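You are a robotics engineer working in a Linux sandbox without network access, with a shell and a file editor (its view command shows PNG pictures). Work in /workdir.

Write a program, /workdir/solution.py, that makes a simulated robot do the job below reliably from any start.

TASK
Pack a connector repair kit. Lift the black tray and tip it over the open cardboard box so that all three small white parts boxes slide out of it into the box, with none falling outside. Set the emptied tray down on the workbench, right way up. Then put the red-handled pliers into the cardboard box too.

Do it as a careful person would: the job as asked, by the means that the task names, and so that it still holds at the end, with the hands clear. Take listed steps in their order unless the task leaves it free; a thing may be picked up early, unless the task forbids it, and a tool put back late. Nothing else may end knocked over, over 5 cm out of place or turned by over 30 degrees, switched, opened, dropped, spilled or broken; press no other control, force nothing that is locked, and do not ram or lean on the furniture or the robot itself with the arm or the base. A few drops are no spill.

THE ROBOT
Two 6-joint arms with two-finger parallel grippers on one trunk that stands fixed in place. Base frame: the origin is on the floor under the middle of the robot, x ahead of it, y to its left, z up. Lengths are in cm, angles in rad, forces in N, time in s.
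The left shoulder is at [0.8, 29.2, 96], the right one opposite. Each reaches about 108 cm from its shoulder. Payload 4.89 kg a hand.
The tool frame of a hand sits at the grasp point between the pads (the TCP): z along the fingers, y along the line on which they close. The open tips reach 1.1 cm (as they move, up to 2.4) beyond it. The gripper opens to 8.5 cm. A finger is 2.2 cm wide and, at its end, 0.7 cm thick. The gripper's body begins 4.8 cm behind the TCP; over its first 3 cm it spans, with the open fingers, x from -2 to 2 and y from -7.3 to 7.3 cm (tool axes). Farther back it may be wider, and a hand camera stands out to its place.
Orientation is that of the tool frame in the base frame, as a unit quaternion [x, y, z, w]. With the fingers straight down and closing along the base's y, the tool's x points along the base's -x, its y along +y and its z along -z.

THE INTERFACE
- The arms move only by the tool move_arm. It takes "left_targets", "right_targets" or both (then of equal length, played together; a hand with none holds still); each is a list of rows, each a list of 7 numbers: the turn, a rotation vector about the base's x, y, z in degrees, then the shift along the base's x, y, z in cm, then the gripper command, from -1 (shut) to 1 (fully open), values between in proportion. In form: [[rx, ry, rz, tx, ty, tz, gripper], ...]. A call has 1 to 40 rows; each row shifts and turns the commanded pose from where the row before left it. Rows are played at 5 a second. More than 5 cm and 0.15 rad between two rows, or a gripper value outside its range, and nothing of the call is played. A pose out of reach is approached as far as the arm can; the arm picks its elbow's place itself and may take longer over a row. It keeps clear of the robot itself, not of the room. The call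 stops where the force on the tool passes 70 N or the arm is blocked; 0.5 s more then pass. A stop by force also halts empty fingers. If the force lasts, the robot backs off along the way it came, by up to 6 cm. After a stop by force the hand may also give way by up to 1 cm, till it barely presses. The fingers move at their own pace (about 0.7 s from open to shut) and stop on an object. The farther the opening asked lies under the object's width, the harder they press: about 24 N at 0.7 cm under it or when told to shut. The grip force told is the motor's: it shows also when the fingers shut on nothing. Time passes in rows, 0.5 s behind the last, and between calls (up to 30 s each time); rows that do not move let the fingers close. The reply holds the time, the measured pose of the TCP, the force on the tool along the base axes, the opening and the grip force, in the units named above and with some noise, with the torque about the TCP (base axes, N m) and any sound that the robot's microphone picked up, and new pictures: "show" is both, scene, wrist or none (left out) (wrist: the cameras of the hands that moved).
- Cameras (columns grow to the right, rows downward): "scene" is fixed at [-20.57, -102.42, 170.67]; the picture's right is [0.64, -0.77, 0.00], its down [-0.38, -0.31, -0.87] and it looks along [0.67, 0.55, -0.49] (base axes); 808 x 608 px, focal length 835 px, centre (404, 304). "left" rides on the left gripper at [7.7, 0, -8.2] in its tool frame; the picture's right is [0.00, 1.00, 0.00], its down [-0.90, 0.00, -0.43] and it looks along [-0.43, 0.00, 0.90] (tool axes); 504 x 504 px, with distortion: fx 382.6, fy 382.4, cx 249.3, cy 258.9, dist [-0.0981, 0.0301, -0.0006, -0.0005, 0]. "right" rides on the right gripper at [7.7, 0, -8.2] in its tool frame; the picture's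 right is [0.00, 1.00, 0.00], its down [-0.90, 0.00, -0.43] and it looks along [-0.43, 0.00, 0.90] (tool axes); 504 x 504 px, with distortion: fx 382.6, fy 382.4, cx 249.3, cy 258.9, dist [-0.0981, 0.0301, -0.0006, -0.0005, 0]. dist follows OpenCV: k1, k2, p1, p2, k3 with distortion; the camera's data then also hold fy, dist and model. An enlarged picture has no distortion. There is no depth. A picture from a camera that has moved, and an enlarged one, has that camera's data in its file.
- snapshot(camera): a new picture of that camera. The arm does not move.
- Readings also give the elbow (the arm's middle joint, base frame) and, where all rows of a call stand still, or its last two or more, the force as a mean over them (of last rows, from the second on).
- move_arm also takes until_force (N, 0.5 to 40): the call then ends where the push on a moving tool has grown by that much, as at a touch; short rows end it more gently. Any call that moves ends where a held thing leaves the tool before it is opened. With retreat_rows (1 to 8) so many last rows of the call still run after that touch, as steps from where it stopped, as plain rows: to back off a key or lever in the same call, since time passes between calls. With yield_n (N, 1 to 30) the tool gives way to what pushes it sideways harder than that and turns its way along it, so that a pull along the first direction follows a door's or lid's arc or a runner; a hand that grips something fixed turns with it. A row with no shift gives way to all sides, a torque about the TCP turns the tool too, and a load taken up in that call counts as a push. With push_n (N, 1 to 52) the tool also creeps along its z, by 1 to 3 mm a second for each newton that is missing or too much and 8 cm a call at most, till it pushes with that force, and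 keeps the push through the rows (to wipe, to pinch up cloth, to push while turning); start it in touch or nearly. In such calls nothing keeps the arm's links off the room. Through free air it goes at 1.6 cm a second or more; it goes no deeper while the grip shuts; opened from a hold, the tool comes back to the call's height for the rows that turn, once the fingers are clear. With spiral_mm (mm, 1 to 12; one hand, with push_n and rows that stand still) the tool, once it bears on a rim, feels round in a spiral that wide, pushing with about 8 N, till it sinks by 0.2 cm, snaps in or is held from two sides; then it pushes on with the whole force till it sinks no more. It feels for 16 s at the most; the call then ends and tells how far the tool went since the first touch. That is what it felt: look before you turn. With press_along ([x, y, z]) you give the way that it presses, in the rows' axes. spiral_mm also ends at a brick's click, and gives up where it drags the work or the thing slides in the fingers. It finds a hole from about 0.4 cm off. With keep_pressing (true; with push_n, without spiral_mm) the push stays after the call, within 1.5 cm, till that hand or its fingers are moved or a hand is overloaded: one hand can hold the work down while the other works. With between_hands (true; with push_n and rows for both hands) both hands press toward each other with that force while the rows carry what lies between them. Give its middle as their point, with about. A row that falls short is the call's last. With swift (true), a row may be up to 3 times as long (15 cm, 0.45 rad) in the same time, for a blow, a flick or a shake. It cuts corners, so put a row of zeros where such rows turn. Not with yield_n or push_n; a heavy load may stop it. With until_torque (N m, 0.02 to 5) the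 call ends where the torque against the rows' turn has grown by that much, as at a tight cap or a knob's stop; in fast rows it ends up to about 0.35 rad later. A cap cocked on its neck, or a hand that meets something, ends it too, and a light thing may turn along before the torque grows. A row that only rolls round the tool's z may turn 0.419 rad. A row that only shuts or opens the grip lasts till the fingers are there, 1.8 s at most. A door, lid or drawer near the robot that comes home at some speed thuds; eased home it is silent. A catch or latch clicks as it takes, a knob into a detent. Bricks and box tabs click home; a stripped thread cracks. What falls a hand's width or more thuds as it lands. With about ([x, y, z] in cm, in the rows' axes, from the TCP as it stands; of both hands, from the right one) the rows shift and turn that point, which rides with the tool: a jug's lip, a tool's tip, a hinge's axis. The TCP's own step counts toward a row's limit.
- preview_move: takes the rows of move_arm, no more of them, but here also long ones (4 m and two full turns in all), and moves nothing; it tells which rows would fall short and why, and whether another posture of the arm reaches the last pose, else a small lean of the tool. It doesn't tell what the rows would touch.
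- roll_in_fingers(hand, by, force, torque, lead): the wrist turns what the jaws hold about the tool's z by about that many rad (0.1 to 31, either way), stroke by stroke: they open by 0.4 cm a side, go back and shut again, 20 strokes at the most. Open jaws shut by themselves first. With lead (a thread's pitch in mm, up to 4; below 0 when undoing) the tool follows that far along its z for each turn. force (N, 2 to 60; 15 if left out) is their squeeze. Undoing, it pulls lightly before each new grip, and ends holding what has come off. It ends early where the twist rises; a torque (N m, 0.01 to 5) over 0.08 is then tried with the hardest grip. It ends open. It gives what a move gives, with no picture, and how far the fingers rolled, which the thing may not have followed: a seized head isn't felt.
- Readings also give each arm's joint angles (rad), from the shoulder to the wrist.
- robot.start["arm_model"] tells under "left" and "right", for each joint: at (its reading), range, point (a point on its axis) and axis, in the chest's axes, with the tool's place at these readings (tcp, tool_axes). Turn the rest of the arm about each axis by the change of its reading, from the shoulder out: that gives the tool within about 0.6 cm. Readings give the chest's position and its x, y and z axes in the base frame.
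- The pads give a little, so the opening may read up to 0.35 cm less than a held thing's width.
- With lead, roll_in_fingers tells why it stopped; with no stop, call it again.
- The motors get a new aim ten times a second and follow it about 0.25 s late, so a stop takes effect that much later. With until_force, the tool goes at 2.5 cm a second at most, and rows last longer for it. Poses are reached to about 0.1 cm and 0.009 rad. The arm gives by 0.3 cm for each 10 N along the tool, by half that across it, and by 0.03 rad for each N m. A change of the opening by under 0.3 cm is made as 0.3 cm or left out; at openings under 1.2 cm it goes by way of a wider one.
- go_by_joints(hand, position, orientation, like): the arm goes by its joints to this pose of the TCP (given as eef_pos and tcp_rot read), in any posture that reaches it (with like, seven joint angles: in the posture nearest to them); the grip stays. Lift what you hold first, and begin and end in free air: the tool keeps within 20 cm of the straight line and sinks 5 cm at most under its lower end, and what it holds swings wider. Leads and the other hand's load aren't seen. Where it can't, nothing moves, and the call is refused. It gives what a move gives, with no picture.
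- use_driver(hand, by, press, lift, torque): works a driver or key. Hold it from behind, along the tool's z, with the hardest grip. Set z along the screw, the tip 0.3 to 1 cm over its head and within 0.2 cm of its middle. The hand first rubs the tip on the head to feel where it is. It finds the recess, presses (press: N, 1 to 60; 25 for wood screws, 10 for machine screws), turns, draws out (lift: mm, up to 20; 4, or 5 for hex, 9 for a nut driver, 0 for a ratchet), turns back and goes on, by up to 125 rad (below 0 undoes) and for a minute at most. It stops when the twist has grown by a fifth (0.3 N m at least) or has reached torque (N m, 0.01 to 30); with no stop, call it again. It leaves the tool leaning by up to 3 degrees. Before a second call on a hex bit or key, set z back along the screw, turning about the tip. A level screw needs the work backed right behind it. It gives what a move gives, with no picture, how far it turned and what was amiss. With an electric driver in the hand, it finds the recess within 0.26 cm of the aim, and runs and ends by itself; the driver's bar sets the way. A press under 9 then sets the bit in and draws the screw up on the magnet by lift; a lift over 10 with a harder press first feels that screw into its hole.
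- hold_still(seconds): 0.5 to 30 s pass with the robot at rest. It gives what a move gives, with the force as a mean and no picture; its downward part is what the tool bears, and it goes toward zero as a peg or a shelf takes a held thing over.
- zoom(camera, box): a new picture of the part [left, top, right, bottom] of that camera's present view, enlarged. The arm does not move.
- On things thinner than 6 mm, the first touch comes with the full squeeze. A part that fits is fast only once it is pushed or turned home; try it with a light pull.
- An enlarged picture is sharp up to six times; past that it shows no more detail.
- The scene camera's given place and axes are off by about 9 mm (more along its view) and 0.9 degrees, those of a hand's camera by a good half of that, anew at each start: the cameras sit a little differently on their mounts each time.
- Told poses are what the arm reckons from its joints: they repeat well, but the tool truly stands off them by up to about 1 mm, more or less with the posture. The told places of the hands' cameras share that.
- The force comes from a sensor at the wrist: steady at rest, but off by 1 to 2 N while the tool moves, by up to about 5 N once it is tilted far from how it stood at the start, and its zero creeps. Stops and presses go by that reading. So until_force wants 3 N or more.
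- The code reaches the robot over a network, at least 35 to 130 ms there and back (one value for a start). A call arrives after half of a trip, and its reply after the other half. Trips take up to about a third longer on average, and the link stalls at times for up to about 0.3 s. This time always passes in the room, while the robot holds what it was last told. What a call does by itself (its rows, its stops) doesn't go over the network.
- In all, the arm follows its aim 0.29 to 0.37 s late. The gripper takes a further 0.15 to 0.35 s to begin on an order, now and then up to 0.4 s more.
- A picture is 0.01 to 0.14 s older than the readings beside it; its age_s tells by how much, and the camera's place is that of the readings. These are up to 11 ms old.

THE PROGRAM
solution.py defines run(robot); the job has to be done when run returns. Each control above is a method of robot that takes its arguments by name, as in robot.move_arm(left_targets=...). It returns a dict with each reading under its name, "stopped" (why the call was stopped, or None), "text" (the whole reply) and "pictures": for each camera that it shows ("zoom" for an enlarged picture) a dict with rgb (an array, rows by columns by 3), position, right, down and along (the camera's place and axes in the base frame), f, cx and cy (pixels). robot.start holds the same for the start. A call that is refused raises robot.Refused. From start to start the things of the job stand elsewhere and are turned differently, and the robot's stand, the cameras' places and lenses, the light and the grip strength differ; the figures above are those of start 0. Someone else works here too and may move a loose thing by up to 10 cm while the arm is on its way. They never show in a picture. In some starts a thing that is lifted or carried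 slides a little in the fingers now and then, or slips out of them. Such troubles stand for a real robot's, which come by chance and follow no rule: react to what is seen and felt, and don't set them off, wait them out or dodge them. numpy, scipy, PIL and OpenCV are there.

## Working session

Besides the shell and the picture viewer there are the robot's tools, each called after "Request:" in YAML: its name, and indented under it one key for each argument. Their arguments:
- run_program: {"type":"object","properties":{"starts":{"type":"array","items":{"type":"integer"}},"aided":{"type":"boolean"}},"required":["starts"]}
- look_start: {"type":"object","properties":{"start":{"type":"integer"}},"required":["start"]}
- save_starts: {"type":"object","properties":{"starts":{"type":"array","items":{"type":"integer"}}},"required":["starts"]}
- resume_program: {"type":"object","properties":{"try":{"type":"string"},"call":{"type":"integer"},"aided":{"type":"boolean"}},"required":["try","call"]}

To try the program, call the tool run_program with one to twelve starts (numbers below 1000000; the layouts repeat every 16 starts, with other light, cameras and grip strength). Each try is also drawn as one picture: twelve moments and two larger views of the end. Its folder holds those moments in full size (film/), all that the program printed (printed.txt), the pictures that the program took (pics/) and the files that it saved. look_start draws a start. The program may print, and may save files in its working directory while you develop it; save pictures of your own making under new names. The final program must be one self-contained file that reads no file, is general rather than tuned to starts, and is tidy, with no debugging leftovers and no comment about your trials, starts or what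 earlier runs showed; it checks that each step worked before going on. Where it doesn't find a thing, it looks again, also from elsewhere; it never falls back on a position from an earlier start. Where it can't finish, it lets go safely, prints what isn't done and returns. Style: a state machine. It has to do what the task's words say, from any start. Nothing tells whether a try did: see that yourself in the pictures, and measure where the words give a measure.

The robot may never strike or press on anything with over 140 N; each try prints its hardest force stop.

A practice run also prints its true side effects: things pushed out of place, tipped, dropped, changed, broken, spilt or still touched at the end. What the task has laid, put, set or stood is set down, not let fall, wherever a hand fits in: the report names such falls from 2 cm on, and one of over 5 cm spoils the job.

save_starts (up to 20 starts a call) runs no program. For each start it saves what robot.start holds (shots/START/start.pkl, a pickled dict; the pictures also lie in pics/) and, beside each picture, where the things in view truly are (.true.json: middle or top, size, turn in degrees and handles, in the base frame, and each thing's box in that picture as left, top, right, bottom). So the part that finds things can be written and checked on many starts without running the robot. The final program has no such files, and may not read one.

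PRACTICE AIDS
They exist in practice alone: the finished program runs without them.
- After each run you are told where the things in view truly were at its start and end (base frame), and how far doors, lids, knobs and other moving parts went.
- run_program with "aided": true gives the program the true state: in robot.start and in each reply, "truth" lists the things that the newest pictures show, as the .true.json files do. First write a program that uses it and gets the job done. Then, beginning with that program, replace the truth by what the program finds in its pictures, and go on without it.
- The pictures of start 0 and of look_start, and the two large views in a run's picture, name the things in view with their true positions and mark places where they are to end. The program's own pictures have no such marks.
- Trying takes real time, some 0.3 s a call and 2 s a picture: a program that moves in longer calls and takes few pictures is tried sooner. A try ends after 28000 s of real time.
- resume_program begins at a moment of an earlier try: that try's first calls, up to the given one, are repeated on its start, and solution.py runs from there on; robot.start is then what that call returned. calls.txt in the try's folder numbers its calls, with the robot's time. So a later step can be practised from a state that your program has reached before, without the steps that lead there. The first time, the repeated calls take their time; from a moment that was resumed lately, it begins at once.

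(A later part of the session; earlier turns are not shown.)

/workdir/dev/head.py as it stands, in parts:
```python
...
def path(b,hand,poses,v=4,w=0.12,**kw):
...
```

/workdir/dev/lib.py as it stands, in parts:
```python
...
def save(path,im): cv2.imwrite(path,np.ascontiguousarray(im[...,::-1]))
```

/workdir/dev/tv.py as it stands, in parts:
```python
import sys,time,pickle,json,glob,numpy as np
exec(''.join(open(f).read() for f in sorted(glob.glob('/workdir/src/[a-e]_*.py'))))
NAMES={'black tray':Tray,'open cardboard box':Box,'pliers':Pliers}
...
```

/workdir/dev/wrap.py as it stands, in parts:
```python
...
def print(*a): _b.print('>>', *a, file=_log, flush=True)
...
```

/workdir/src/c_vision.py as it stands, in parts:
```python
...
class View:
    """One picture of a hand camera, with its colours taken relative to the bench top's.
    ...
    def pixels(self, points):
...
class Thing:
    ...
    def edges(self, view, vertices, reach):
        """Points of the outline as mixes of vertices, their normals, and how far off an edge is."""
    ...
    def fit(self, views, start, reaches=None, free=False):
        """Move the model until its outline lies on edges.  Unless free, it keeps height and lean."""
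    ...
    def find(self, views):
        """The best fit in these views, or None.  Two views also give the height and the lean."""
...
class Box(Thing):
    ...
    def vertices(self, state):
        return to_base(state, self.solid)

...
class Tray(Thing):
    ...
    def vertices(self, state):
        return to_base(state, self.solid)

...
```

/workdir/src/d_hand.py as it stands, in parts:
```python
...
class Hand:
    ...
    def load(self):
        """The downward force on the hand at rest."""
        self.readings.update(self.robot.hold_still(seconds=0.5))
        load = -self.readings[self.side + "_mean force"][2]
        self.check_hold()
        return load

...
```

View /workdir/runs/022_start211/film.png

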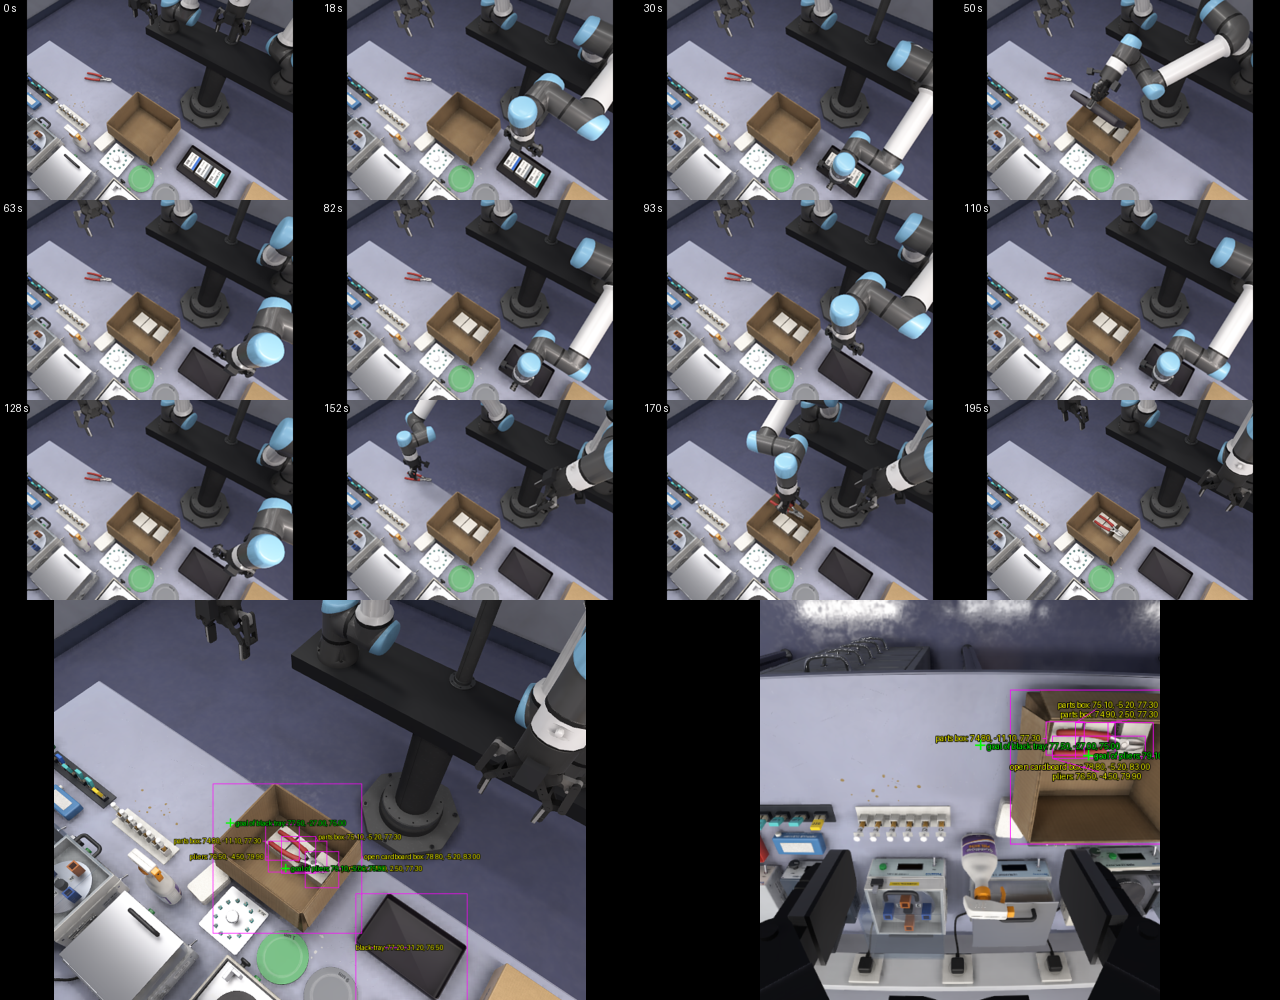

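```bash
cd /workdir; ls runs/022_start200/film; cat > dev/ends.py <<'EOF'
import sys,glob
from PIL import Image, ImageDraw
ds=sorted(glob.glob(f'/workdir/runs/{sys.argv[1]}*'),key=lambda f:int(f.split('start')[1]))
W,H=400,300
im=Image.new('RGB',(4*W,H*((len(ds)+3)//4)))
for i,d in enumerate(ds):
    p=Image.open(d+'/film.png').convert('RGB').crop((54,600,586,1000)).resize((W,H))
    fs=sorted(glob.glob(d+'/film/*'))
    if len(sys.argv)>2: p=Image.open(fs[int(sys.argv[2])]).convert('RGB').resize((W,H))
    ImageDraw.Draw(p).text((4,4),d.split('/')[-1],fill='white')
    im.paste(p,(i%4*W,i//4*H))
im.save('/tmp/a.png')
EOF
python3 dev/ends.py 022 11; sed -n 26,36p runs/022_start206/calls.txt
```

```text
00_0s.png
01_13s.png
02_28s.png
03_41s.png
04_53s.png
05_66s.png
06_79s.png
07_92s.png
08_102s.png
09_116s.png
10_131s.png
11_139s.png
26 44.3 s move_arm
27 44.5 s snapshot
28 48.5 s move_arm
29 51.4 s move_arm
30 57.0 s move_arm
31 60.3 s move_arm
32 61.9 s move_arm
33 63.8 s move_arm
34 66.0 s move_arm
35 69.8 s move_arm
36 69.9 s snapshot
```

View /tmp/a.png

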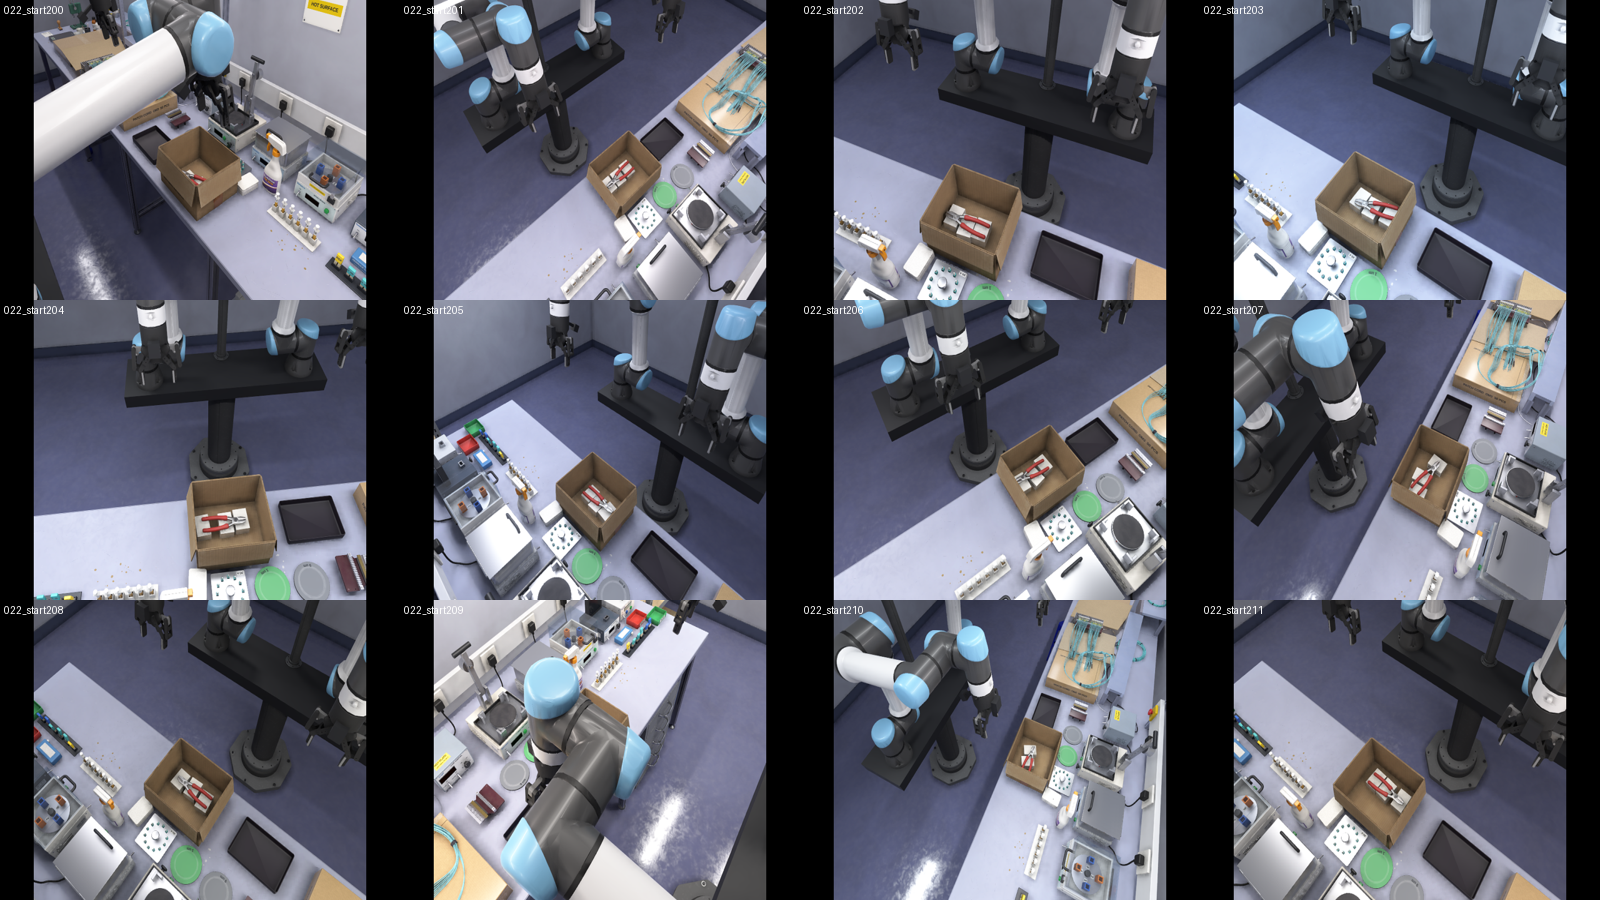

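Request:
run_program:
  starts: [212,213,214,215,216,217,218,219,220,221,222,223]
  aided: false

```text
start 212: the program ran to its end; ended at 192 s after 109 calls; force stops 0; side effects: none; picture: runs/023_start212/film.png
truly, at the start (base frame, cm): black tray middle [72.0, 30.0, 76.5], turned -90.0 degrees; open cardboard box middle [73.7, -5.2, 83.0], turned -90.0 degrees; parts box middle [72.0, 36.5, 77.1], turned 0.0 degrees; parts box middle [72.0, 30.0, 77.1], turned 0.0 degrees; parts box middle [72.0, 23.5, 77.1], turned 0.0 degrees; workbench top [72.5, -27.0, 75.0], turned -90.0 degrees; pliers middle [77.2, -33.8, 75.8], turned -60.0 degrees
truly, at the end (base frame, cm): black tray middle [72.8, 29.3, 76.5], turned -90.0 degrees; open cardboard box middle [73.9, -5.2, 83.0], turned -90.0 degrees; parts box middle [72.1, 1.7, 77.3], turned -177.0 degrees; parts box middle [71.9, -4.9, 77.3], turned -180.0 degrees; parts box middle [71.9, -11.4, 77.3], turned 180.0 degrees; workbench top [72.5, -27.0, 75.0], turned -90.0 degrees; pliers middle [72.4, -5.0, 79.9], turned -90.0 degrees
truly, parts that move: water spray bottle trigger turns from 0 (shut) to 20 (open) degrees: -0 at the start, -0 to -0 on the way, -0 at the end; ferrule polisher power switch turns from 0 (shut) to 48 (open) degrees: -0 at the start, -0 to -0 on the way, -0 at the end; temperature controller heat dial turns from 0 (shut) to 240 (open) degrees: 80 at the start, 80 to 80 on the way, 80 at the end; ferrule polisher start button slides from 0 (shut) to 3 (open) mm: -0 at the start, -0 to -0 on the way, -0 at the end; ferrule polisher time dial turns from 0 (shut) to 160 (open) degrees: 0 at the start, 0 to 0 on the way, 0 at the end; polisher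 platen turns from 0 (shut) to 360 (open) degrees: -0 at the start, -0 to -0 on the way, -0 at the end; temperature controller heater switch turns from 0 (shut) to 48 (open) degrees: -0 at the start, -0 to -0 on the way, -0 at the end; temperature controller power switch turns from 0 (shut) to 48 (open) degrees: -0 at the start, -0 to -0 on the way, -0 at the end
grip_pliers: the pliers slipped out of the fingers
grip_pliers: the load did not feel like the pliers
Done.

start 213: the program ran to its end; ended at 135 s after 74 calls; force stops 0; side effects: none; picture: runs/023_start213/film.png
truly, at the start (base frame, cm): black tray middle [77.0, 25.0, 76.5], turned -90.0 degrees; open cardboard box middle [78.7, -10.2, 83.0], turned -90.0 degrees; parts box middle [77.0, 31.5, 77.1], turned 0.0 degrees; parts box middle [77.0, 25.0, 77.1], turned 0.0 degrees; parts box middle [77.0, 18.5, 77.1], turned 0.0 degrees; workbench top [77.5, -32.0, 75.0], turned -90.0 degrees; pliers middle [85.8, -32.9, 75.8], turned 171.0 degrees
truly, at the end (base frame, cm): black tray middle [76.5, 23.2, 76.5], turned -90.0 degrees; open cardboard box middle [78.7, -10.1, 83.0], turned -90.0 degrees; parts box middle [77.7, -2.8, 77.3], turned 129.0 degrees; parts box middle [77.7, -11.1, 77.3], turned -175.0 degrees; parts box middle [76.7, -17.2, 77.3], turned 176.0 degrees; workbench top [77.5, -32.0, 75.0], turned -90.0 degrees; pliers middle [77.4, -9.4, 79.9], turned -90.0 degrees
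truly, parts that move: water spray bottle trigger turns from 0 (shut) to 20 (open) degrees: -0 at the start, -0 to -0 on the way, -0 at the end; ferrule polisher power switch turns from 0 (shut) to 48 (open) degrees: -0 at the start, -0 to -0 on the way, -0 at the end; ferrule polisher start button slides from 0 (shut) to 3 (open) mm: -0 at the start, -0 to -0 on the way, -0 at the end; temperature controller heat dial turns from 0 (shut) to 240 (open) degrees: 80 at the start, 80 to 80 on the way, 80 at the end; temperature controller heater switch turns from 0 (shut) to 48 (open) degrees: -0 at the start, -0 to -0 on the way, -0 at the end; temperature controller power switch turns from 0 (shut) to 48 (open) degrees: -0 at the start, -0 to -0 on the way, -0 at the end; ferrule polisher time dial turns from 0 (shut) to 160 (open) degrees: 0 at the start, 0 to 0 on the way, 0 at the end; polisher platen turns from 0 (shut) to 360 (open) degrees: -0 at the start, -0 to -0 on the way, -0 at the end
Done.

start 214: the program ran to its end; ended at 173 s after 93 calls; force stops 0; side effects: none; picture: runs/023_start214/film.png
truly, at the start (base frame, cm): black tray middle [72.0, 35.0, 76.5], turned -90.0 degrees; open cardboard box middle [73.7, -0.2, 83.0], turned -90.0 degrees; parts box middle [72.0, 41.5, 77.1], turned 0.0 degrees; parts box middle [72.0, 35.0, 77.1], turned 0.0 degrees; parts box middle [72.0, 28.5, 77.1], turned 0.0 degrees; workbench top [72.5, -22.0, 75.0], turned -90.0 degrees; pliers middle [72.6, -38.7, 75.8], turned -74.0 degrees
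truly, at the end (base frame, cm): black tray middle [72.1, 34.9, 76.5], turned -90.0 degrees; open cardboard box middle [73.5, -0.1, 83.0], turned -90.0 degrees; parts box middle [76.0, 5.4, 79.5], turned 160.0 degrees; parts box middle [72.8, -2.6, 77.3], turned -175.0 degrees; parts box middle [73.4, -9.5, 77.3], turned -167.0 degrees; workbench top [72.5, -22.0, 75.0], turned -90.0 degrees; pliers middle [71.8, -0.5, 81.9], turned 68.0 degrees
truly, parts that move: water spray bottle trigger turns from 0 (shut) to 20 (open) degrees: -0 at the start, -0 to -0 on the way, -0 at the end; ferrule polisher power switch turns from 0 (shut) to 48 (open) degrees: -0 at the start, -0 to -0 on the way, -0 at the end; ferrule polisher start button slides from 0 (shut) to 3 (open) mm: -0 at the start, -0 to -0 on the way, -0 at the end; ferrule polisher time dial turns from 0 (shut) to 160 (open) degrees: 0 at the start, 0 to 0 on the way, 0 at the end; temperature controller heat dial turns from 0 (shut) to 240 (open) degrees: 80 at the start, 80 to 80 on the way, 80 at the end; temperature controller heater switch turns from 0 (shut) to 48 (open) degrees: -0 at the start, -0 to -0 on the way, -0 at the end; temperature controller power switch turns from 0 (shut) to 48 (open) degrees: -0 at the start, -0 to -0 on the way, -0 at the end; polisher platen turns from 0 (shut) to 360 (open) degrees: -0 at the start, -0 to -0 on the way, -0 at the end
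grip_pliers: a close look did not show the pliers in the same place
lay_pliers: the pliers would not lie flat there
lay_pliers: the pliers would not lie flat there
Done.

start 215: the program ran to its end; ended at 131 s after 76 calls; force stops 0; side effects: none; picture: runs/023_start215/film.png
truly, at the start (base frame, cm): black tray middle [72.0, 30.0, 76.5], turned -90.0 degrees; open cardboard box middle [73.7, -5.2, 83.0], turned -90.0 degrees; parts box middle [72.0, 36.5, 77.1], turned 0.0 degrees; parts box middle [72.0, 30.0, 77.1], turned 0.0 degrees; parts box middle [72.0, 23.5, 77.1], turned 0.0 degrees; workbench top [72.5, -27.0, 75.0], turned -90.0 degrees; pliers middle [77.4, -34.1, 75.8], turned -177.0 degrees
truly, at the end (base frame, cm): black tray middle [72.1, 29.7, 76.5], turned -90.0 degrees; open cardboard box middle [72.1, -5.0, 83.0], turned -89.0 degrees; parts box middle [70.8, 0.8, 77.3], turned -175.0 degrees; parts box middle [79.4, -6.6, 77.3], turned 0.0 degrees; parts box middle [71.0, -12.4, 77.3], turned 177.0 degrees; workbench top [72.5, -27.0, 75.0], turned -90.0 degrees; pliers middle [72.2, -5.8, 79.7], turned 91.0 degrees
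truly, parts that move: water spray bottle trigger turns from 0 (shut) to 20 (open) degrees: -0 at the start, -0 to -0 on the way, -0 at the end; ferrule polisher power switch turns from 0 (shut) to 48 (open) degrees: -0 at the start, -0 to -0 on the way, -0 at the end; ferrule polisher start button slides from 0 (shut) to 3 (open) mm: -0 at the start, -0 to -0 on the way, -0 at the end; ferrule polisher time dial turns from 0 (shut) to 160 (open) degrees: 0 at the start, 0 to 0 on the way, 0 at the end; temperature controller heat dial turns from 0 (shut) to 240 (open) degrees: 80 at the start, 80 to 80 on the way, 80 at the end; temperature controller heater switch turns from 0 (shut) to 48 (open) degrees: -0 at the start, -0 to -0 on the way, -0 at the end; temperature controller power switch turns from 0 (shut) to 48 (open) degrees: -0 at the start, -0 to -0 on the way, -0 at the end; polisher platen turns from 0 (shut) to 360 (open) degrees: -0 at the start, -0 to -0 on the way, -0 at the end
Done.

start 216: the program ran to its end; ended at 371 s after 206 calls; force stops 0; side effects: none; picture: runs/023_start216/film.png
truly, at the start (base frame, cm): black tray middle [77.0, 30.0, 76.5], turned -90.0 degrees; open cardboard box middle [78.7, -5.2, 83.0], turned -90.0 degrees; parts box middle [77.0, 36.5, 77.1], turned 0.0 degrees; parts box middle [77.0, 30.0, 77.1], turned 0.0 degrees; parts box middle [77.0, 23.5, 77.1], turned 0.0 degrees; workbench top [77.5, -27.0, 75.0], turned -90.0 degrees; pliers middle [80.6, -49.1, 75.8], turned 159.0 degrees
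truly, at the end (base frame, cm): black tray middle [76.7, 31.0, 76.5], turned 90.0 degrees; open cardboard box middle [78.6, -5.3, 83.0], turned -90.0 degrees; parts box middle [74.6, -10.0, 77.3], turned -10.0 degrees; parts box middle [77.2, -4.1, 77.3], turned -3.0 degrees; parts box middle [75.9, 2.4, 77.3], turned 10.0 degrees; workbench top [77.5, -27.0, 75.0], turned -90.0 degrees; pliers middle [77.4, -3.2, 79.9], turned 89.0 degrees
truly, parts that move: ferrule polisher power switch turns from 0 (shut) to 48 (open) degrees: -0 at the start, -0 to -0 on the way, -0 at the end; ferrule polisher start button slides from 0 (shut) to 3 (open) mm: -0 at the start, -0 to -0 on the way, -0 at the end; ferrule polisher time dial turns from 0 (shut) to 160 (open) degrees: 0 at the start, 0 to 0 on the way, 0 at the end; temperature controller heat dial turns from 0 (shut) to 240 (open) degrees: 80 at the start, 80 to 80 on the way, 80 at the end; temperature controller heater switch turns from 0 (shut) to 48 (open) degrees: -0 at the start, -0 to -0 on the way, -0 at the end; temperature controller power switch turns from 0 (shut) to 48 (open) degrees: -0 at the start, -0 to -0 on the way, -0 at the end; polisher platen turns from 0 (shut) to 360 (open) degrees: -0 at the start, -0 to -0 on the way, -0 at the end; water spray bottle trigger turns from 0 (shut) to 20 (open) degrees: -0 at the start, -0 to -0 on the way, -0 at the end
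grip_tray: a close look did not show the tray in the same place
grip_tray: a close look did not show the tray in the same place
grip_tray: a close look did not show the tray in the same place
grip_tray: a close look did not show the tray in the same place
carry_tray: the tray slipped out of the fingers
grip_tray: a close look did not show the tray in the same place
grip_tray: a close look did not show the tray in the same place
grip_tray: a close look did not show the tray in the same place
grip_tray: a close look did not show the tray in the same place
grip_tray: the tray slipped out of the fingers
set_tray_down: the tray slipped out of the fingers
grip_tray: a close look did not show the tray in the same place
grip_tray: a close look did not show the tray in the same place
grip_tray: a close look did not show the tray in the same place
Done.

start 217: the program ran to its end; ended at 165 s after 93 calls; force stops 0; side effects: none; picture: runs/023_start217/film.png
truly, at the start (base frame, cm): black tray middle [77.0, 30.0, 76.5], turned -90.0 degrees; open cardboard box middle [78.7, -5.2, 83.0], turned -90.0 degrees; parts box middle [77.0, 36.5, 77.1], turned 0.0 degrees; parts box middle [77.0, 30.0, 77.1], turned 0.0 degrees; parts box middle [77.0, 23.5, 77.1], turned 0.0 degrees; workbench top [77.5, -27.0, 75.0], turned -90.0 degrees; pliers middle [79.7, -45.6, 75.8], turned -111.0 degrees
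truly, at the end (base frame, cm): black tray middle [77.5, 30.1, 76.5], turned -90.0 degrees; open cardboard box middle [79.0, -5.2, 83.0], turned -90.0 degrees; parts box middle [76.5, 1.7, 77.3], turned -179.0 degrees; parts box middle [79.8, -4.8, 77.3], turned 176.0 degrees; parts box middle [77.1, -11.3, 77.3], turned 178.0 degrees; workbench top [77.5, -27.0, 75.0], turned -90.0 degrees; pliers middle [77.9, -4.1, 79.9], turned -90.0 degrees
truly, parts that move: ferrule polisher power switch turns from 0 (shut) to 48 (open) degrees: -0 at the start, -0 to -0 on the way, -0 at the end; ferrule polisher start button slides from 0 (shut) to 3 (open) mm: -0 at the start, -0 to -0 on the way, -0 at the end; ferrule polisher time dial turns from 0 (shut) to 160 (open) degrees: 0 at the start, 0 to 0 on the way, 0 at the end; temperature controller heat dial turns from 0 (shut) to 240 (open) degrees: 80 at the start, 80 to 80 on the way, 80 at the end; temperature controller heater switch turns from 0 (shut) to 48 (open) degrees: -0 at the start, -0 to -0 on the way, -0 at the end; temperature controller power switch turns from 0 (shut) to 48 (open) degrees: -0 at the start, -0 to -0 on the way, -0 at the end; polisher platen turns from 0 (shut) to 360 (open) degrees: -0 at the start, -0 to -0 on the way, -0 at the end; water spray bottle trigger turns from 0 (shut) to 20 (open) degrees: -0 at the start, -0 to -0 on the way, -0 at the end
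lay_pliers: the pliers slipped out of the fingers
Done.

start 218: the program ran to its end; ended at 129 s after 74 calls; force stops 0; side effects: none; picture: runs/023_start218/film.png
truly, at the start (base frame, cm): black tray middle [72.0, 30.0, 76.5], turned -90.0 degrees; open cardboard box middle [73.7, -5.2, 83.0], turned -90.0 degrees; parts box middle [72.0, 36.5, 77.1], turned 0.0 degrees; parts box middle [72.0, 30.0, 77.1], turned 0.0 degrees; parts box middle [72.0, 23.5, 77.1], turned 0.0 degrees; workbench top [72.5, -27.0, 75.0], turned -90.0 degrees; pliers middle [72.7, -30.9, 75.8], turned -4.0 degrees
truly, at the end (base frame, cm): black tray middle [72.6, 29.8, 76.5], turned -90.0 degrees; open cardboard box middle [73.6, -5.3, 83.0], turned -90.0 degrees; parts box middle [69.7, 0.6, 77.3], turned 177.0 degrees; parts box middle [70.5, -5.7, 77.3], turned -176.0 degrees; parts box middle [71.8, -12.1, 77.3], turned 174.0 degrees; workbench top [72.5, -27.0, 75.0], turned -90.0 degrees; pliers middle [69.9, -5.4, 79.9], turned -93.0 degrees
truly, parts that move: water spray bottle trigger turns from 0 (shut) to 20 (open) degrees: -0 at the start, -0 to -0 on the way, -0 at the end; ferrule polisher power switch turns from 0 (shut) to 48 (open) degrees: -0 at the start, -0 to -0 on the way, -0 at the end; temperature controller heat dial turns from 0 (shut) to 240 (open) degrees: 80 at the start, 80 to 80 on the way, 80 at the end; ferrule polisher start button slides from 0 (shut) to 3 (open) mm: -0 at the start, -0 to -0 on the way, -0 at the end; ferrule polisher time dial turns from 0 (shut) to 160 (open) degrees: 0 at the start, 0 to 0 on the way, 0 at the end; polisher platen turns from 0 (shut) to 360 (open) degrees: -0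 at the start, -0 to -0 on the way, -0 at the end; temperature controller heater switch turns from 0 (shut) to 48 (open) degrees: -0 at the start, -0 to -0 on the way, -0 at the end; temperature controller power switch turns from 0 (shut) to 48 (open) degrees: -0 at the start, -0 to -0 on the way, -0 at the end
Done.

start 219: the program ran to its end; ended at 154 s after 90 calls; force stops 0; side effects: none; picture: runs/023_start219/film.png
truly, at the start (base frame, cm): black tray middle [82.0, 25.0, 76.5], turned -90.0 degrees; open cardboard box middle [83.7, -10.2, 83.0], turned -90.0 degrees; parts box middle [82.0, 31.5, 77.1], turned 0.0 degrees; parts box middle [82.0, 25.0, 77.1], turned 0.0 degrees; parts box middle [82.0, 18.5, 77.1], turned 0.0 degrees; workbench top [82.5, -32.0, 75.0], turned -90.0 degrees; pliers middle [75.5, -33.4, 75.8], turned -28.0 degrees
truly, at the end (base frame, cm): black tray middle [82.2, 24.0, 76.5], turned -90.0 degrees; open cardboard box middle [82.2, -10.0, 83.0], turned -89.0 degrees; parts box middle [80.8, -4.2, 77.3], turned -177.0 degrees; parts box middle [82.6, -11.0, 77.3], turned 170.0 degrees; parts box middle [82.0, -17.5, 77.3], turned 178.0 degrees; workbench top [82.5, -32.0, 75.0], turned -90.0 degrees; pliers middle [81.7, -9.1, 79.9], turned -74.0 degrees
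truly, parts that move: ferrule polisher power switch turns from 0 (shut) to 48 (open) degrees: -0 at the start, -0 to -0 on the way, -0 at the end; ferrule polisher start button slides from 0 (shut) to 3 (open) mm: -0 at the start, -0 to -0 on the way, -0 at the end; temperature controller heat dial turns from 0 (shut) to 240 (open) degrees: 80 at the start, 80 to 80 on the way, 80 at the end; temperature controller heater switch turns from 0 (shut) to 48 (open) degrees: -0 at the start, -0 to -0 on the way, -0 at the end; temperature controller power switch turns from 0 (shut) to 48 (open) degrees: -0 at the start, -0 to -0 on the way, -0 at the end; ferrule polisher time dial turns from 0 (shut) to 160 (open) degrees: 0 at the start, 0 to 0 on the way, 0 at the end; polisher platen turns from 0 (shut) to 360 (open) degrees: -0 at the start, -0 to -0 on the way, -0 at the end; water spray bottle trigger turns from 0 (shut) to 20 (open) degrees: -0 at the start, -0 to -0 on the way, -0 at the end
grip_pliers: the pliers slipped out of the fingers
Done.

start 220: the program ran to its end; ended at 130 s after 74 calls; force stops 0; side effects: none; picture: runs/023_start220/film.png
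truly, at the start (base frame, cm): black tray middle [82.0, 25.0, 76.5], turned -90.0 degrees; open cardboard box middle [83.7, -10.2, 83.0], turned -90.0 degrees; parts box middle [82.0, 31.5, 77.1], turned 0.0 degrees; parts box middle [82.0, 25.0, 77.1], turned 0.0 degrees; parts box middle [82.0, 18.5, 77.1], turned 0.0 degrees; workbench top [82.5, -32.0, 75.0], turned -90.0 degrees; pliers middle [83.8, -61.8, 75.8], turned 171.0 degrees
truly, at the end (base frame, cm): black tray middle [82.5, 25.4, 76.5], turned -90.0 degrees; open cardboard box middle [83.4, -10.2, 83.0], turned -90.0 degrees; parts box middle [81.2, -3.1, 77.3], turned 176.0 degrees; parts box middle [80.4, -11.9, 77.3], turned -162.0 degrees; parts box middle [81.5, -17.8, 77.3], turned -167.0 degrees; workbench top [82.5, -32.0, 75.0], turned -90.0 degrees; pliers middle [80.8, -8.7, 79.9], turned -90.0 degrees
truly, parts that move: ferrule polisher power switch turns from 0 (shut) to 48 (open) degrees: -0 at the start, -0 to -0 on the way, -0 at the end; temperature controller heat dial turns from 0 (shut) to 240 (open) degrees: 80 at the start, 80 to 80 on the way, 80 at the end; ferrule polisher start button slides from 0 (shut) to 3 (open) mm: -0 at the start, -0 to -0 on the way, -0 at the end; temperature controller heater switch turns from 0 (shut) to 48 (open) degrees: -0 at the start, -0 to -0 on the way, -0 at the end; temperature controller power switch turns from 0 (shut) to 48 (open) degrees: -0 at the start, -0 to -0 on the way, -0 at the end; ferrule polisher time dial turns from 0 (shut) to 160 (open) degrees: 0 at the start, 0 to 0 on the way, 0 at the end; polisher platen turns from 0 (shut) to 360 (open) degrees: -0 at the start, -0 to -0 on the way, -0 at the end;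 water spray bottle trigger turns from 0 (shut) to 20 (open) degrees: -0 at the start, -0 to -0 on the way, -0 at the end
Done.

start 221: the program ran to its end; ended at 135 s after 74 calls; force stops 0; side effects: none; picture: runs/023_start221/film.png
truly, at the start (base frame, cm): black tray middle [72.0, 35.0, 76.5], turned -90.0 degrees; open cardboard box middle [73.7, -0.2, 83.0], turned -90.0 degrees; parts box middle [72.0, 41.5, 77.1], turned 0.0 degrees; parts box middle [72.0, 35.0, 77.1], turned 0.0 degrees; parts box middle [72.0, 28.5, 77.1], turned 0.0 degrees; workbench top [72.5, -22.0, 75.0], turned -90.0 degrees; pliers middle [80.9, -46.5, 75.8], turned 98.0 degrees
truly, at the end (base frame, cm): black tray middle [71.1, 34.4, 76.5], turned -90.0 degrees; open cardboard box middle [72.8, 0.1, 83.0], turned -90.0 degrees; parts box middle [71.7, 6.2, 77.3], turned -176.0 degrees; parts box middle [70.6, -0.4, 77.3], turned -179.0 degrees; parts box middle [70.2, -6.8, 77.3], turned 178.0 degrees; workbench top [72.5, -22.0, 75.0], turned -90.0 degrees; pliers middle [71.8, 0.5, 79.9], turned 90.0 degrees
truly, parts that move: water spray bottle trigger turns from 0 (shut) to 20 (open) degrees: -0 at the start, -0 to -0 on the way, -0 at the end; ferrule polisher power switch turns from 0 (shut) to 48 (open) degrees: -0 at the start, -0 to -0 on the way, -0 at the end; ferrule polisher start button slides from 0 (shut) to 3 (open) mm: -0 at the start, -0 to -0 on the way, -0 at the end; ferrule polisher time dial turns from 0 (shut) to 160 (open) degrees: 0 at the start, 0 to 0 on the way, 0 at the end; temperature controller heat dial turns from 0 (shut) to 240 (open) degrees: 80 at the start, 80 to 80 on the way, 80 at the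 end; temperature controller heater switch turns from 0 (shut) to 48 (open) degrees: -0 at the start, -0 to -0 on the way, -0 at the end; temperature controller power switch turns from 0 (shut) to 48 (open) degrees: -0 at the start, -0 to -0 on the way, -0 at the end; polisher platen turns from 0 (shut) to 360 (open) degrees: -0 at the start, -0 to -0 on the way, -0 at the end
Done.

start 222: the program ran to its end; ended at 134 s after 74 calls; force stops 0; side effects: none; picture: runs/023_start222/film.png
truly, at the start (base frame, cm): black tray middle [72.0, 30.0, 76.5], turned -90.0 degrees; open cardboard box middle [73.7, -5.2, 83.0], turned -90.0 degrees; parts box middle [72.0, 36.5, 77.1], turned 0.0 degrees; parts box middle [72.0, 30.0, 77.1], turned 0.0 degrees; parts box middle [72.0, 23.5, 77.1], turned 0.0 degrees; workbench top [72.5, -27.0, 75.0], turned -90.0 degrees; pliers middle [67.7, -55.4, 75.8], turned -58.0 degrees
truly, at the end (base frame, cm): black tray middle [72.4, 31.0, 76.5], turned -90.0 degrees; open cardboard box middle [73.9, -5.1, 83.0], turned -90.0 degrees; parts box middle [71.6, 1.4, 77.3], turned 179.0 degrees; parts box middle [71.9, -4.9, 77.3], turned -178.0 degrees; parts box middle [70.8, -11.5, 77.3], turned 175.0 degrees; workbench top [72.5, -27.0, 75.0], turned -90.0 degrees; pliers middle [70.0, -5.8, 79.9], turned -92.0 degrees
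truly, parts that move: water spray bottle trigger turns from 0 (shut) to 20 (open) degrees: -0 at the start, -0 to -0 on the way, -0 at the end; ferrule polisher power switch turns from 0 (shut) to 48 (open) degrees: -0 at the start, -0 to -0 on the way, -0 at the end; temperature controller heat dial turns from 0 (shut) to 240 (open) degrees: 80 at the start, 80 to 80 on the way, 80 at the end; ferrule polisher start button slides from 0 (shut) to 3 (open) mm: -0 at the start, -0 to -0 on the way, -0 at the end; ferrule polisher time dial turns from 0 (shut) to 160 (open) degrees: 0 at the start, 0 to 0 on the way, 0 at the end; temperature controller heater switch turns from 0 (shut) to 48 (open) degrees: -0 at the start, -0 to -0 on the way, -0 at the end; temperature controller power switch turns from 0 (shut) to 48 (open) degrees: -0 at the start, -0 to -0 on the way, -0 at the end; polisher platen turns from 0 (shut) to 360 (open) degrees: -0 at the start, -0 to -0 on the way, -0 at the end
Done.

start 223: the program ran to its end; ended at 201 s after 109 calls; force stops 0; side effects: none; picture: runs/023_start223/film.png
truly, at the start (base frame, cm): black tray middle [72.0, 30.0, 76.5], turned -90.0 degrees; open cardboard box middle [73.7, -5.2, 83.0], turned -90.0 degrees; parts box middle [72.0, 36.5, 77.1], turned 0.0 degrees; parts box middle [72.0, 30.0, 77.1], turned 0.0 degrees; parts box middle [72.0, 23.5, 77.1], turned 0.0 degrees; workbench top [72.5, -27.0, 75.0], turned -90.0 degrees; pliers middle [70.3, -31.0, 75.8], turned 117.0 degrees
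truly, at the end (base frame, cm): black tray middle [72.0, 30.7, 76.5], turned -90.0 degrees; open cardboard box middle [73.9, -5.2, 83.0], turned -90.0 degrees; parts box middle [70.7, 0.7, 77.3], turned -179.0 degrees; parts box middle [70.7, -5.8, 77.3], turned 178.0 degrees; parts box middle [71.9, -11.8, 77.3], turned -177.0 degrees; workbench top [72.5, -27.0, 75.0], turned -90.0 degrees; pliers middle [72.1, -5.9, 79.9], turned 90.0 degrees
truly, parts that move: water spray bottle trigger turns from 0 (shut) to 20 (open) degrees: -0 at the start, -0 to -0 on the way, -0 at the end; ferrule polisher power switch turns from 0 (shut) to 48 (open) degrees: -0 at the start, -0 to -0 on the way, -0 at the end; ferrule polisher start button slides from 0 (shut) to 3 (open) mm: -0 at the start, -0 to -0 on the way, -0 at the end; temperature controller heat dial turns from 0 (shut) to 240 (open) degrees: 80 at the start, 80 to 80 on the way, 80 at the end; temperature controller heater switch turns from 0 (shut) to 48 (open) degrees: -0 at the start, -0 to -0 on the way, -0 at the end; temperature controller power switch turns from 0 (shut) to 48 (open) degrees: -0 at the start, -0 to -0 on the way, -0 at the end; ferrule polisher time dial turns from 0 (shut) to 160 (open) degrees: 0 at the start, 0 to 0 on the way, 0 at the end; polisher platen turns from 0 (shut) to 360 (open) degrees: -0 at the start, -0 to -0 on the way, -0 at the end
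set_tray_down: the tray slipped out of the fingers
grip_pliers: the pliers slipped out of the fingers
Done.
```

```bash
cd /workdir; ls runs/023_start216/pics | head -20; ls runs/023_start216/pics | wc -l; cat dev/mont.py; cat dev/dbg.py; cat runs/023_start216/pics/$(ls runs/023_start216/pics | grep json | sed -n 5p)
```

```text
000_left.json
000_left.png
000_right.json
000_right.png
000_scene.json
000_scene.png
004_right.json
004_right.png
006_right.json
006_right.png
008_right.json
008_right.png
011_right.json
011_right.png
013_left.json
013_left.png
015_left.json
015_left.png
018_left.json
018_left.png
142
import sys
from PIL import Image, ImageDraw
def mont(files, out, cols=3, w=None, label=True):
    ims=[Image.open(f).convert('RGB') for f in files]
    if w: ims=[i.resize((w,int(i.height*w/i.width)),Image.LANCZOS) for i in ims]
    W=max(i.width for i in ims);H=max(i.height for i in ims)
    rows=(len(ims)+cols-1)//cols
    o=Image.new('RGB',(W*cols,H*rows))
    for k,i in enumerate(ims):
        if label: ImageDraw.Draw(i).text((3,3),'/'.join(files[k].split('/')[-3:]),fill=(255,255,0))
        o.paste(i,((k%cols)*W,(k//cols)*H))
    o.save(out)
if __name__=='__main__':
    mont(sys.argv[4:],sys.argv[1],int(sys.argv[2]),int(sys.argv[3]) or None)
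from tv import *
from lib import save
def pics(run): return pickle.load(open(glob.glob(f'/workdir/runs/{run}*/pics.pkl')[-1],'rb'))
def views(run):
    tint={}; out=[]
    for p in pics(run):
        c=p['cam']; v=View(p['pic'],p['w'],tint.get(c)); tint[c]=v.tint; out.append((p,v))
    return out
def rgb(a): return np.repeat((np.clip(np.nan_to_num(a),0,1)*255).astype(np.uint8)[...,None],3,2)
{"position": [64.84, -13.03, 131.88], "right": [-0.0121, 0.9812, 0.1924], "down": [0.8388, -0.0948, 0.536], "along": [0.5442, 0.1679, -0.822], "f": 382.6, "cx": 249.3, "cy": 258.9, "fy": 382.4, "dist": [-0.0981, 0.0301, -0.0006, -0.0005, 0], "model": "radial", "age_s": 0.027}
```

View /workdir/runs/023_start216/film.png

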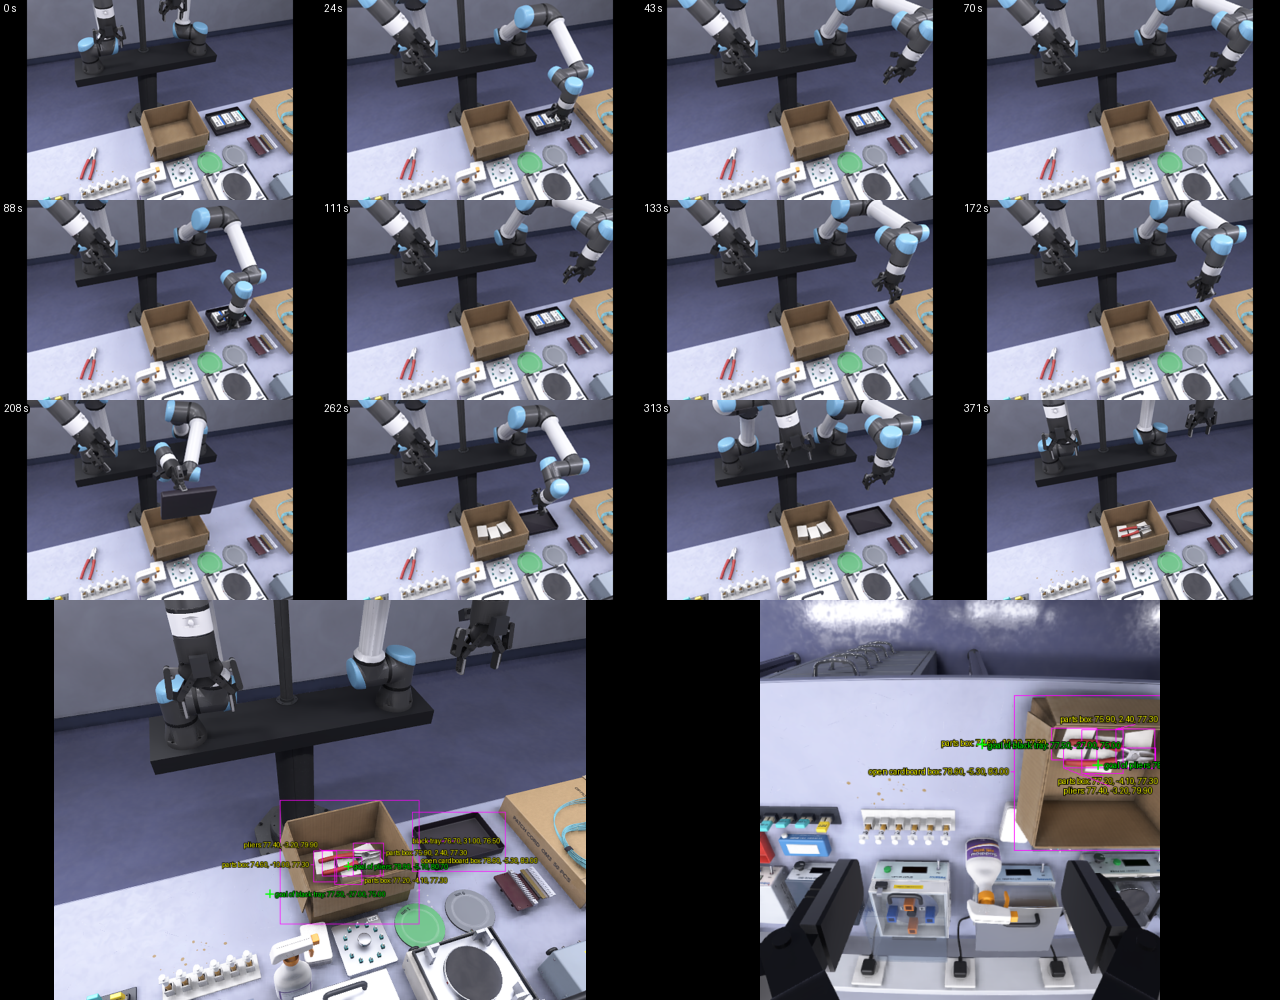

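```bash
cd /workdir; ls runs/023_start216/pics | grep png | tr '\n' ' '; cat dev/tv.py | head -40; cat > dev/fv.py <<'EOF'
# views from a final-build run folder
import sys,json,glob,os,numpy as np,cv2
from PIL import Image
src=''.join(open(f).read() for f in sorted(glob.glob('/workdir/src/[a-e]_*.py')))
exec(compile(src,'sol','exec'))
def pic(run,name):
    d=glob.glob(f'/workdir/runs/{run}*')[-1]+'/pics/'
    p={k:(np.array(v) if isinstance(v,list) else v) for k,v in json.load(open(d+name+'.json')).items()}
    p['rgb']=np.array(Image.open(d+name+'.png').convert('RGB')); return p
def view(run,name,w=8.5):
    return View(pic(run,name),w,View(pic(run,'000_'+name.split('_')[1]),8.5).tint)
def names(run,side): return [os.path.basename(f)[:-4] for f in sorted(glob.glob(glob.glob(f'/workdir/runs/{run}*')[-1]+f'/pics/*_{side}.png'))]
def overlay(v,thing,state,reach=0.5,img=None):
    im=(v.picture['rgb'] if img is None else img).copy()
    ve=thing.vertices(state); m,n,o,seen,found=thing.edges(v,ve,reach); P=m@ve
    c,r=v.pixels(P)
    for x,y,s,f,oo in zip(c,r,seen,found,o):
        cv2.circle(im,(int(x),int(y)),2,(0,255,0) if f and abs(oo)<thing.tolerance else (255,0,0) if s else (0,0,255),-1)
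    return im
def show(ims,cols=3,out='/tmp/a.png'):
    while len(ims)%cols: ims.append(np.zeros_like(ims[0]))
    Image.fromarray(np.vstack([np.hstack(ims[i:i+cols]) for i in range(0,len(ims),cols)])).save(out)
EOF
cd dev; python3 - <<'EOF'
from fv import *
run='023_start216'
box=Box(); box.state=box.find([view(run,'006_right'),view(run,'008_right')]).state; print(box.state)
t=Tray(box); N=names(run,'left'); print(N)
vs=[view(run,n) for n in N[2:4]]
f=t.find(vs); print(f); t.state=f.state
ims=[overlay(v,t,t.state) for v in vs]
for n in (N[4],N[7],N[10],N[13]):
    v=view(run,n); g=t.fit([v],t.state,(1.8,1.0,0.6,0.5)); print(n,g); ims.append(overlay(v,t,g.state))
show(ims)
EOF
```

```text
000_left.png 000_right.png 000_scene.png 004_right.png 006_right.png 008_right.png 011_right.png 013_left.png 015_left.png 018_left.png 021_left.png 025_left.png 027_left.png 030_left.png 034_left.png 036_left.png 039_left.png 043_left.png 045_left.png 048_left.png 052_left.png 054_left.png 057_left.png 058_right.png 074_left.png 077_left.png 080_left.png 084_left.png 086_left.png 089_left.png 092_left.png 095_left.png 097_left.png 101_left.png 103_left.png 106_left.png 109_left.png 112_left.png 114_left.png 115_right.png 128_left.png 130_left.png 133_left.png 134_right.png 146_right.png 155_left.png 157_left.png 160_left.png 163_left.png 165_left.png 168_left.png 171_left.png 173_left.png 176_left.png 179_left.png 181_left.png 184_left.png 185_right.png 202_left.png 204_left.png 207_right.png 209_right.png 211_left.png 213_right.png 215_right.png 217_right.png 219_right.png 220_left.png 230_left.png 239_right.png 241_right.png import sys,time,pickle,json,glob,numpy as np
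exec(''.join(open(f).read() for f in sorted(glob.glob('/workdir/src/[a-e]_*.py'))))
NAMES={'black tray':Tray,'open cardboard box':Box,'pliers':Pliers}
def truth(T,name):
    t=[t for t in T or [] if t['name']==name]
    if not t: return None
    t=t[0]; p=state_at(*t['centre'][:2],75,np.radians(t['yaw']))
    if name=='pliers': p[:3]=to_base(p,[0,0.75,0])
    return p
def err(p,t,per=np.pi):
    return None if p is None else np.r_[to_local(t,p[:3]),np.degrees([tilt_of(p),wrap(p[5]-t[5],per),p[6]])]
def start_tint(start,cam):
    return View(pickle.load(open(f'/workdir/shots/{start}/start.pkl','rb'))['pictures'][cam],8.5).tint
np.set_printoptions(precision=2,suppress=True,linewidth=200)
if __name__=='__main__':
  import data
  D=data.load(); res={}; t0=time.time()
  for s in sorted({d['start'] for d in D}):
    tint={c:start_tint(s,c) for c in('left','right')}
    V={d['name']:View(d['pic'],d['width'],tint[d['cam']]) for d in D if d['start']==s}
    T=[t for e in D if e['start']==s for t in e['truth']]
    for name,sets in [('black tray',[['surveyL'],['tray_hi'],['tray_hi','surveyL'],'tray_mid','tray_lo']),('open cardboard box',[['box'],['box_side'],'box_side']),('pliers',[['surveyR'],['pl_hi'],['pl_hi','surveyR'],'pl_mid','pl_lo'])]:
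        th=NAMES[name](); t=truth(T,name)
        for k in sets:
            t1=time.time()
            f=th.fit([V[k]],t+[0.5,-0.5,0,0,0,0.02,0],(1.8,1,.6,.5)) if isinstance(k,str) else th.find([V[n] for n in k])
            res.setdefault((name,str(k)),[]).append(np.r_[err(f.state,t,2*np.pi if name=='pliers' else np.pi),f[1:],time.time()-t1])
  for k,r in res.items():
    r=np.array(r); print(k,'\n   mean',r.mean(0),'\n   max ',np.abs(r).max(0),'min',r[:,6:9].min(0))
[79.61685535 -4.37872107 75.          0.          0.          1.5679019
  0.        ]
['000_left', '013_left', '015_left', '018_left', '021_left', '025_left', '027_left', '030_left', '034_left', '036_left', '039_left', '043_left', '045_left', '048_left', '052_left', '054_left', '057_left', '074_left', '077_left', '080_left', '084_left', '086_left', '089_left', '092_left', '095_left', '097_left', '101_left', '103_left', '106_left', '109_left', '112_left', '114_left', '128_left', '130_left', '133_left', '155_left', '157_left', '160_left', '163_left', '165_left', '168_left', '171_left', '173_left', '176_left', '179_left', '181_left', '184_left', '202_left', '204_left', '211_left', '220_left', '230_left']
Fit(state=array([76.71601292, 30.36158823, 75.        ,  0.        ,  0.        ,
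        1.57290689,  0.        ]), support=np.float64(0.9833333333333333), weakest=np.float64(0.9666666666666667), seen=np.float64(1.0))
021_left Fit(state=array([76.48212756, 27.92819004, 75.        ,  0.        ,  0.        ,
        1.57609879,  0.        ]), support=np.float64(1.0), weakest=np.float64(1.0), seen=np.float64(0.3333333333333333))
030_left Fit(state=array([76.5014542 , 28.12306707, 75.        ,  0.        ,  0.        ,
        1.57903442,  0.        ]), support=np.float64(1.0), weakest=np.float64(1.0), seen=np.float64(0.31333333333333335))
039_left Fit(state=array([76.45874449, 30.30473019, 75.        ,  0.        ,  0.        ,
        1.57615793,  0.        ]), support=np.float64(0.7333333333333333), weakest=np.float64(0.0), seen=np.float64(0.5))
048_left Fit(state=array([76.5108219, 28.2678137, 75.       ,  0.       ,  0.       ,
        1.5773307,  0.       ]), support=np.float64(1.0), weakest=np.float64(1.0), seen=np.float64(0.28))
```

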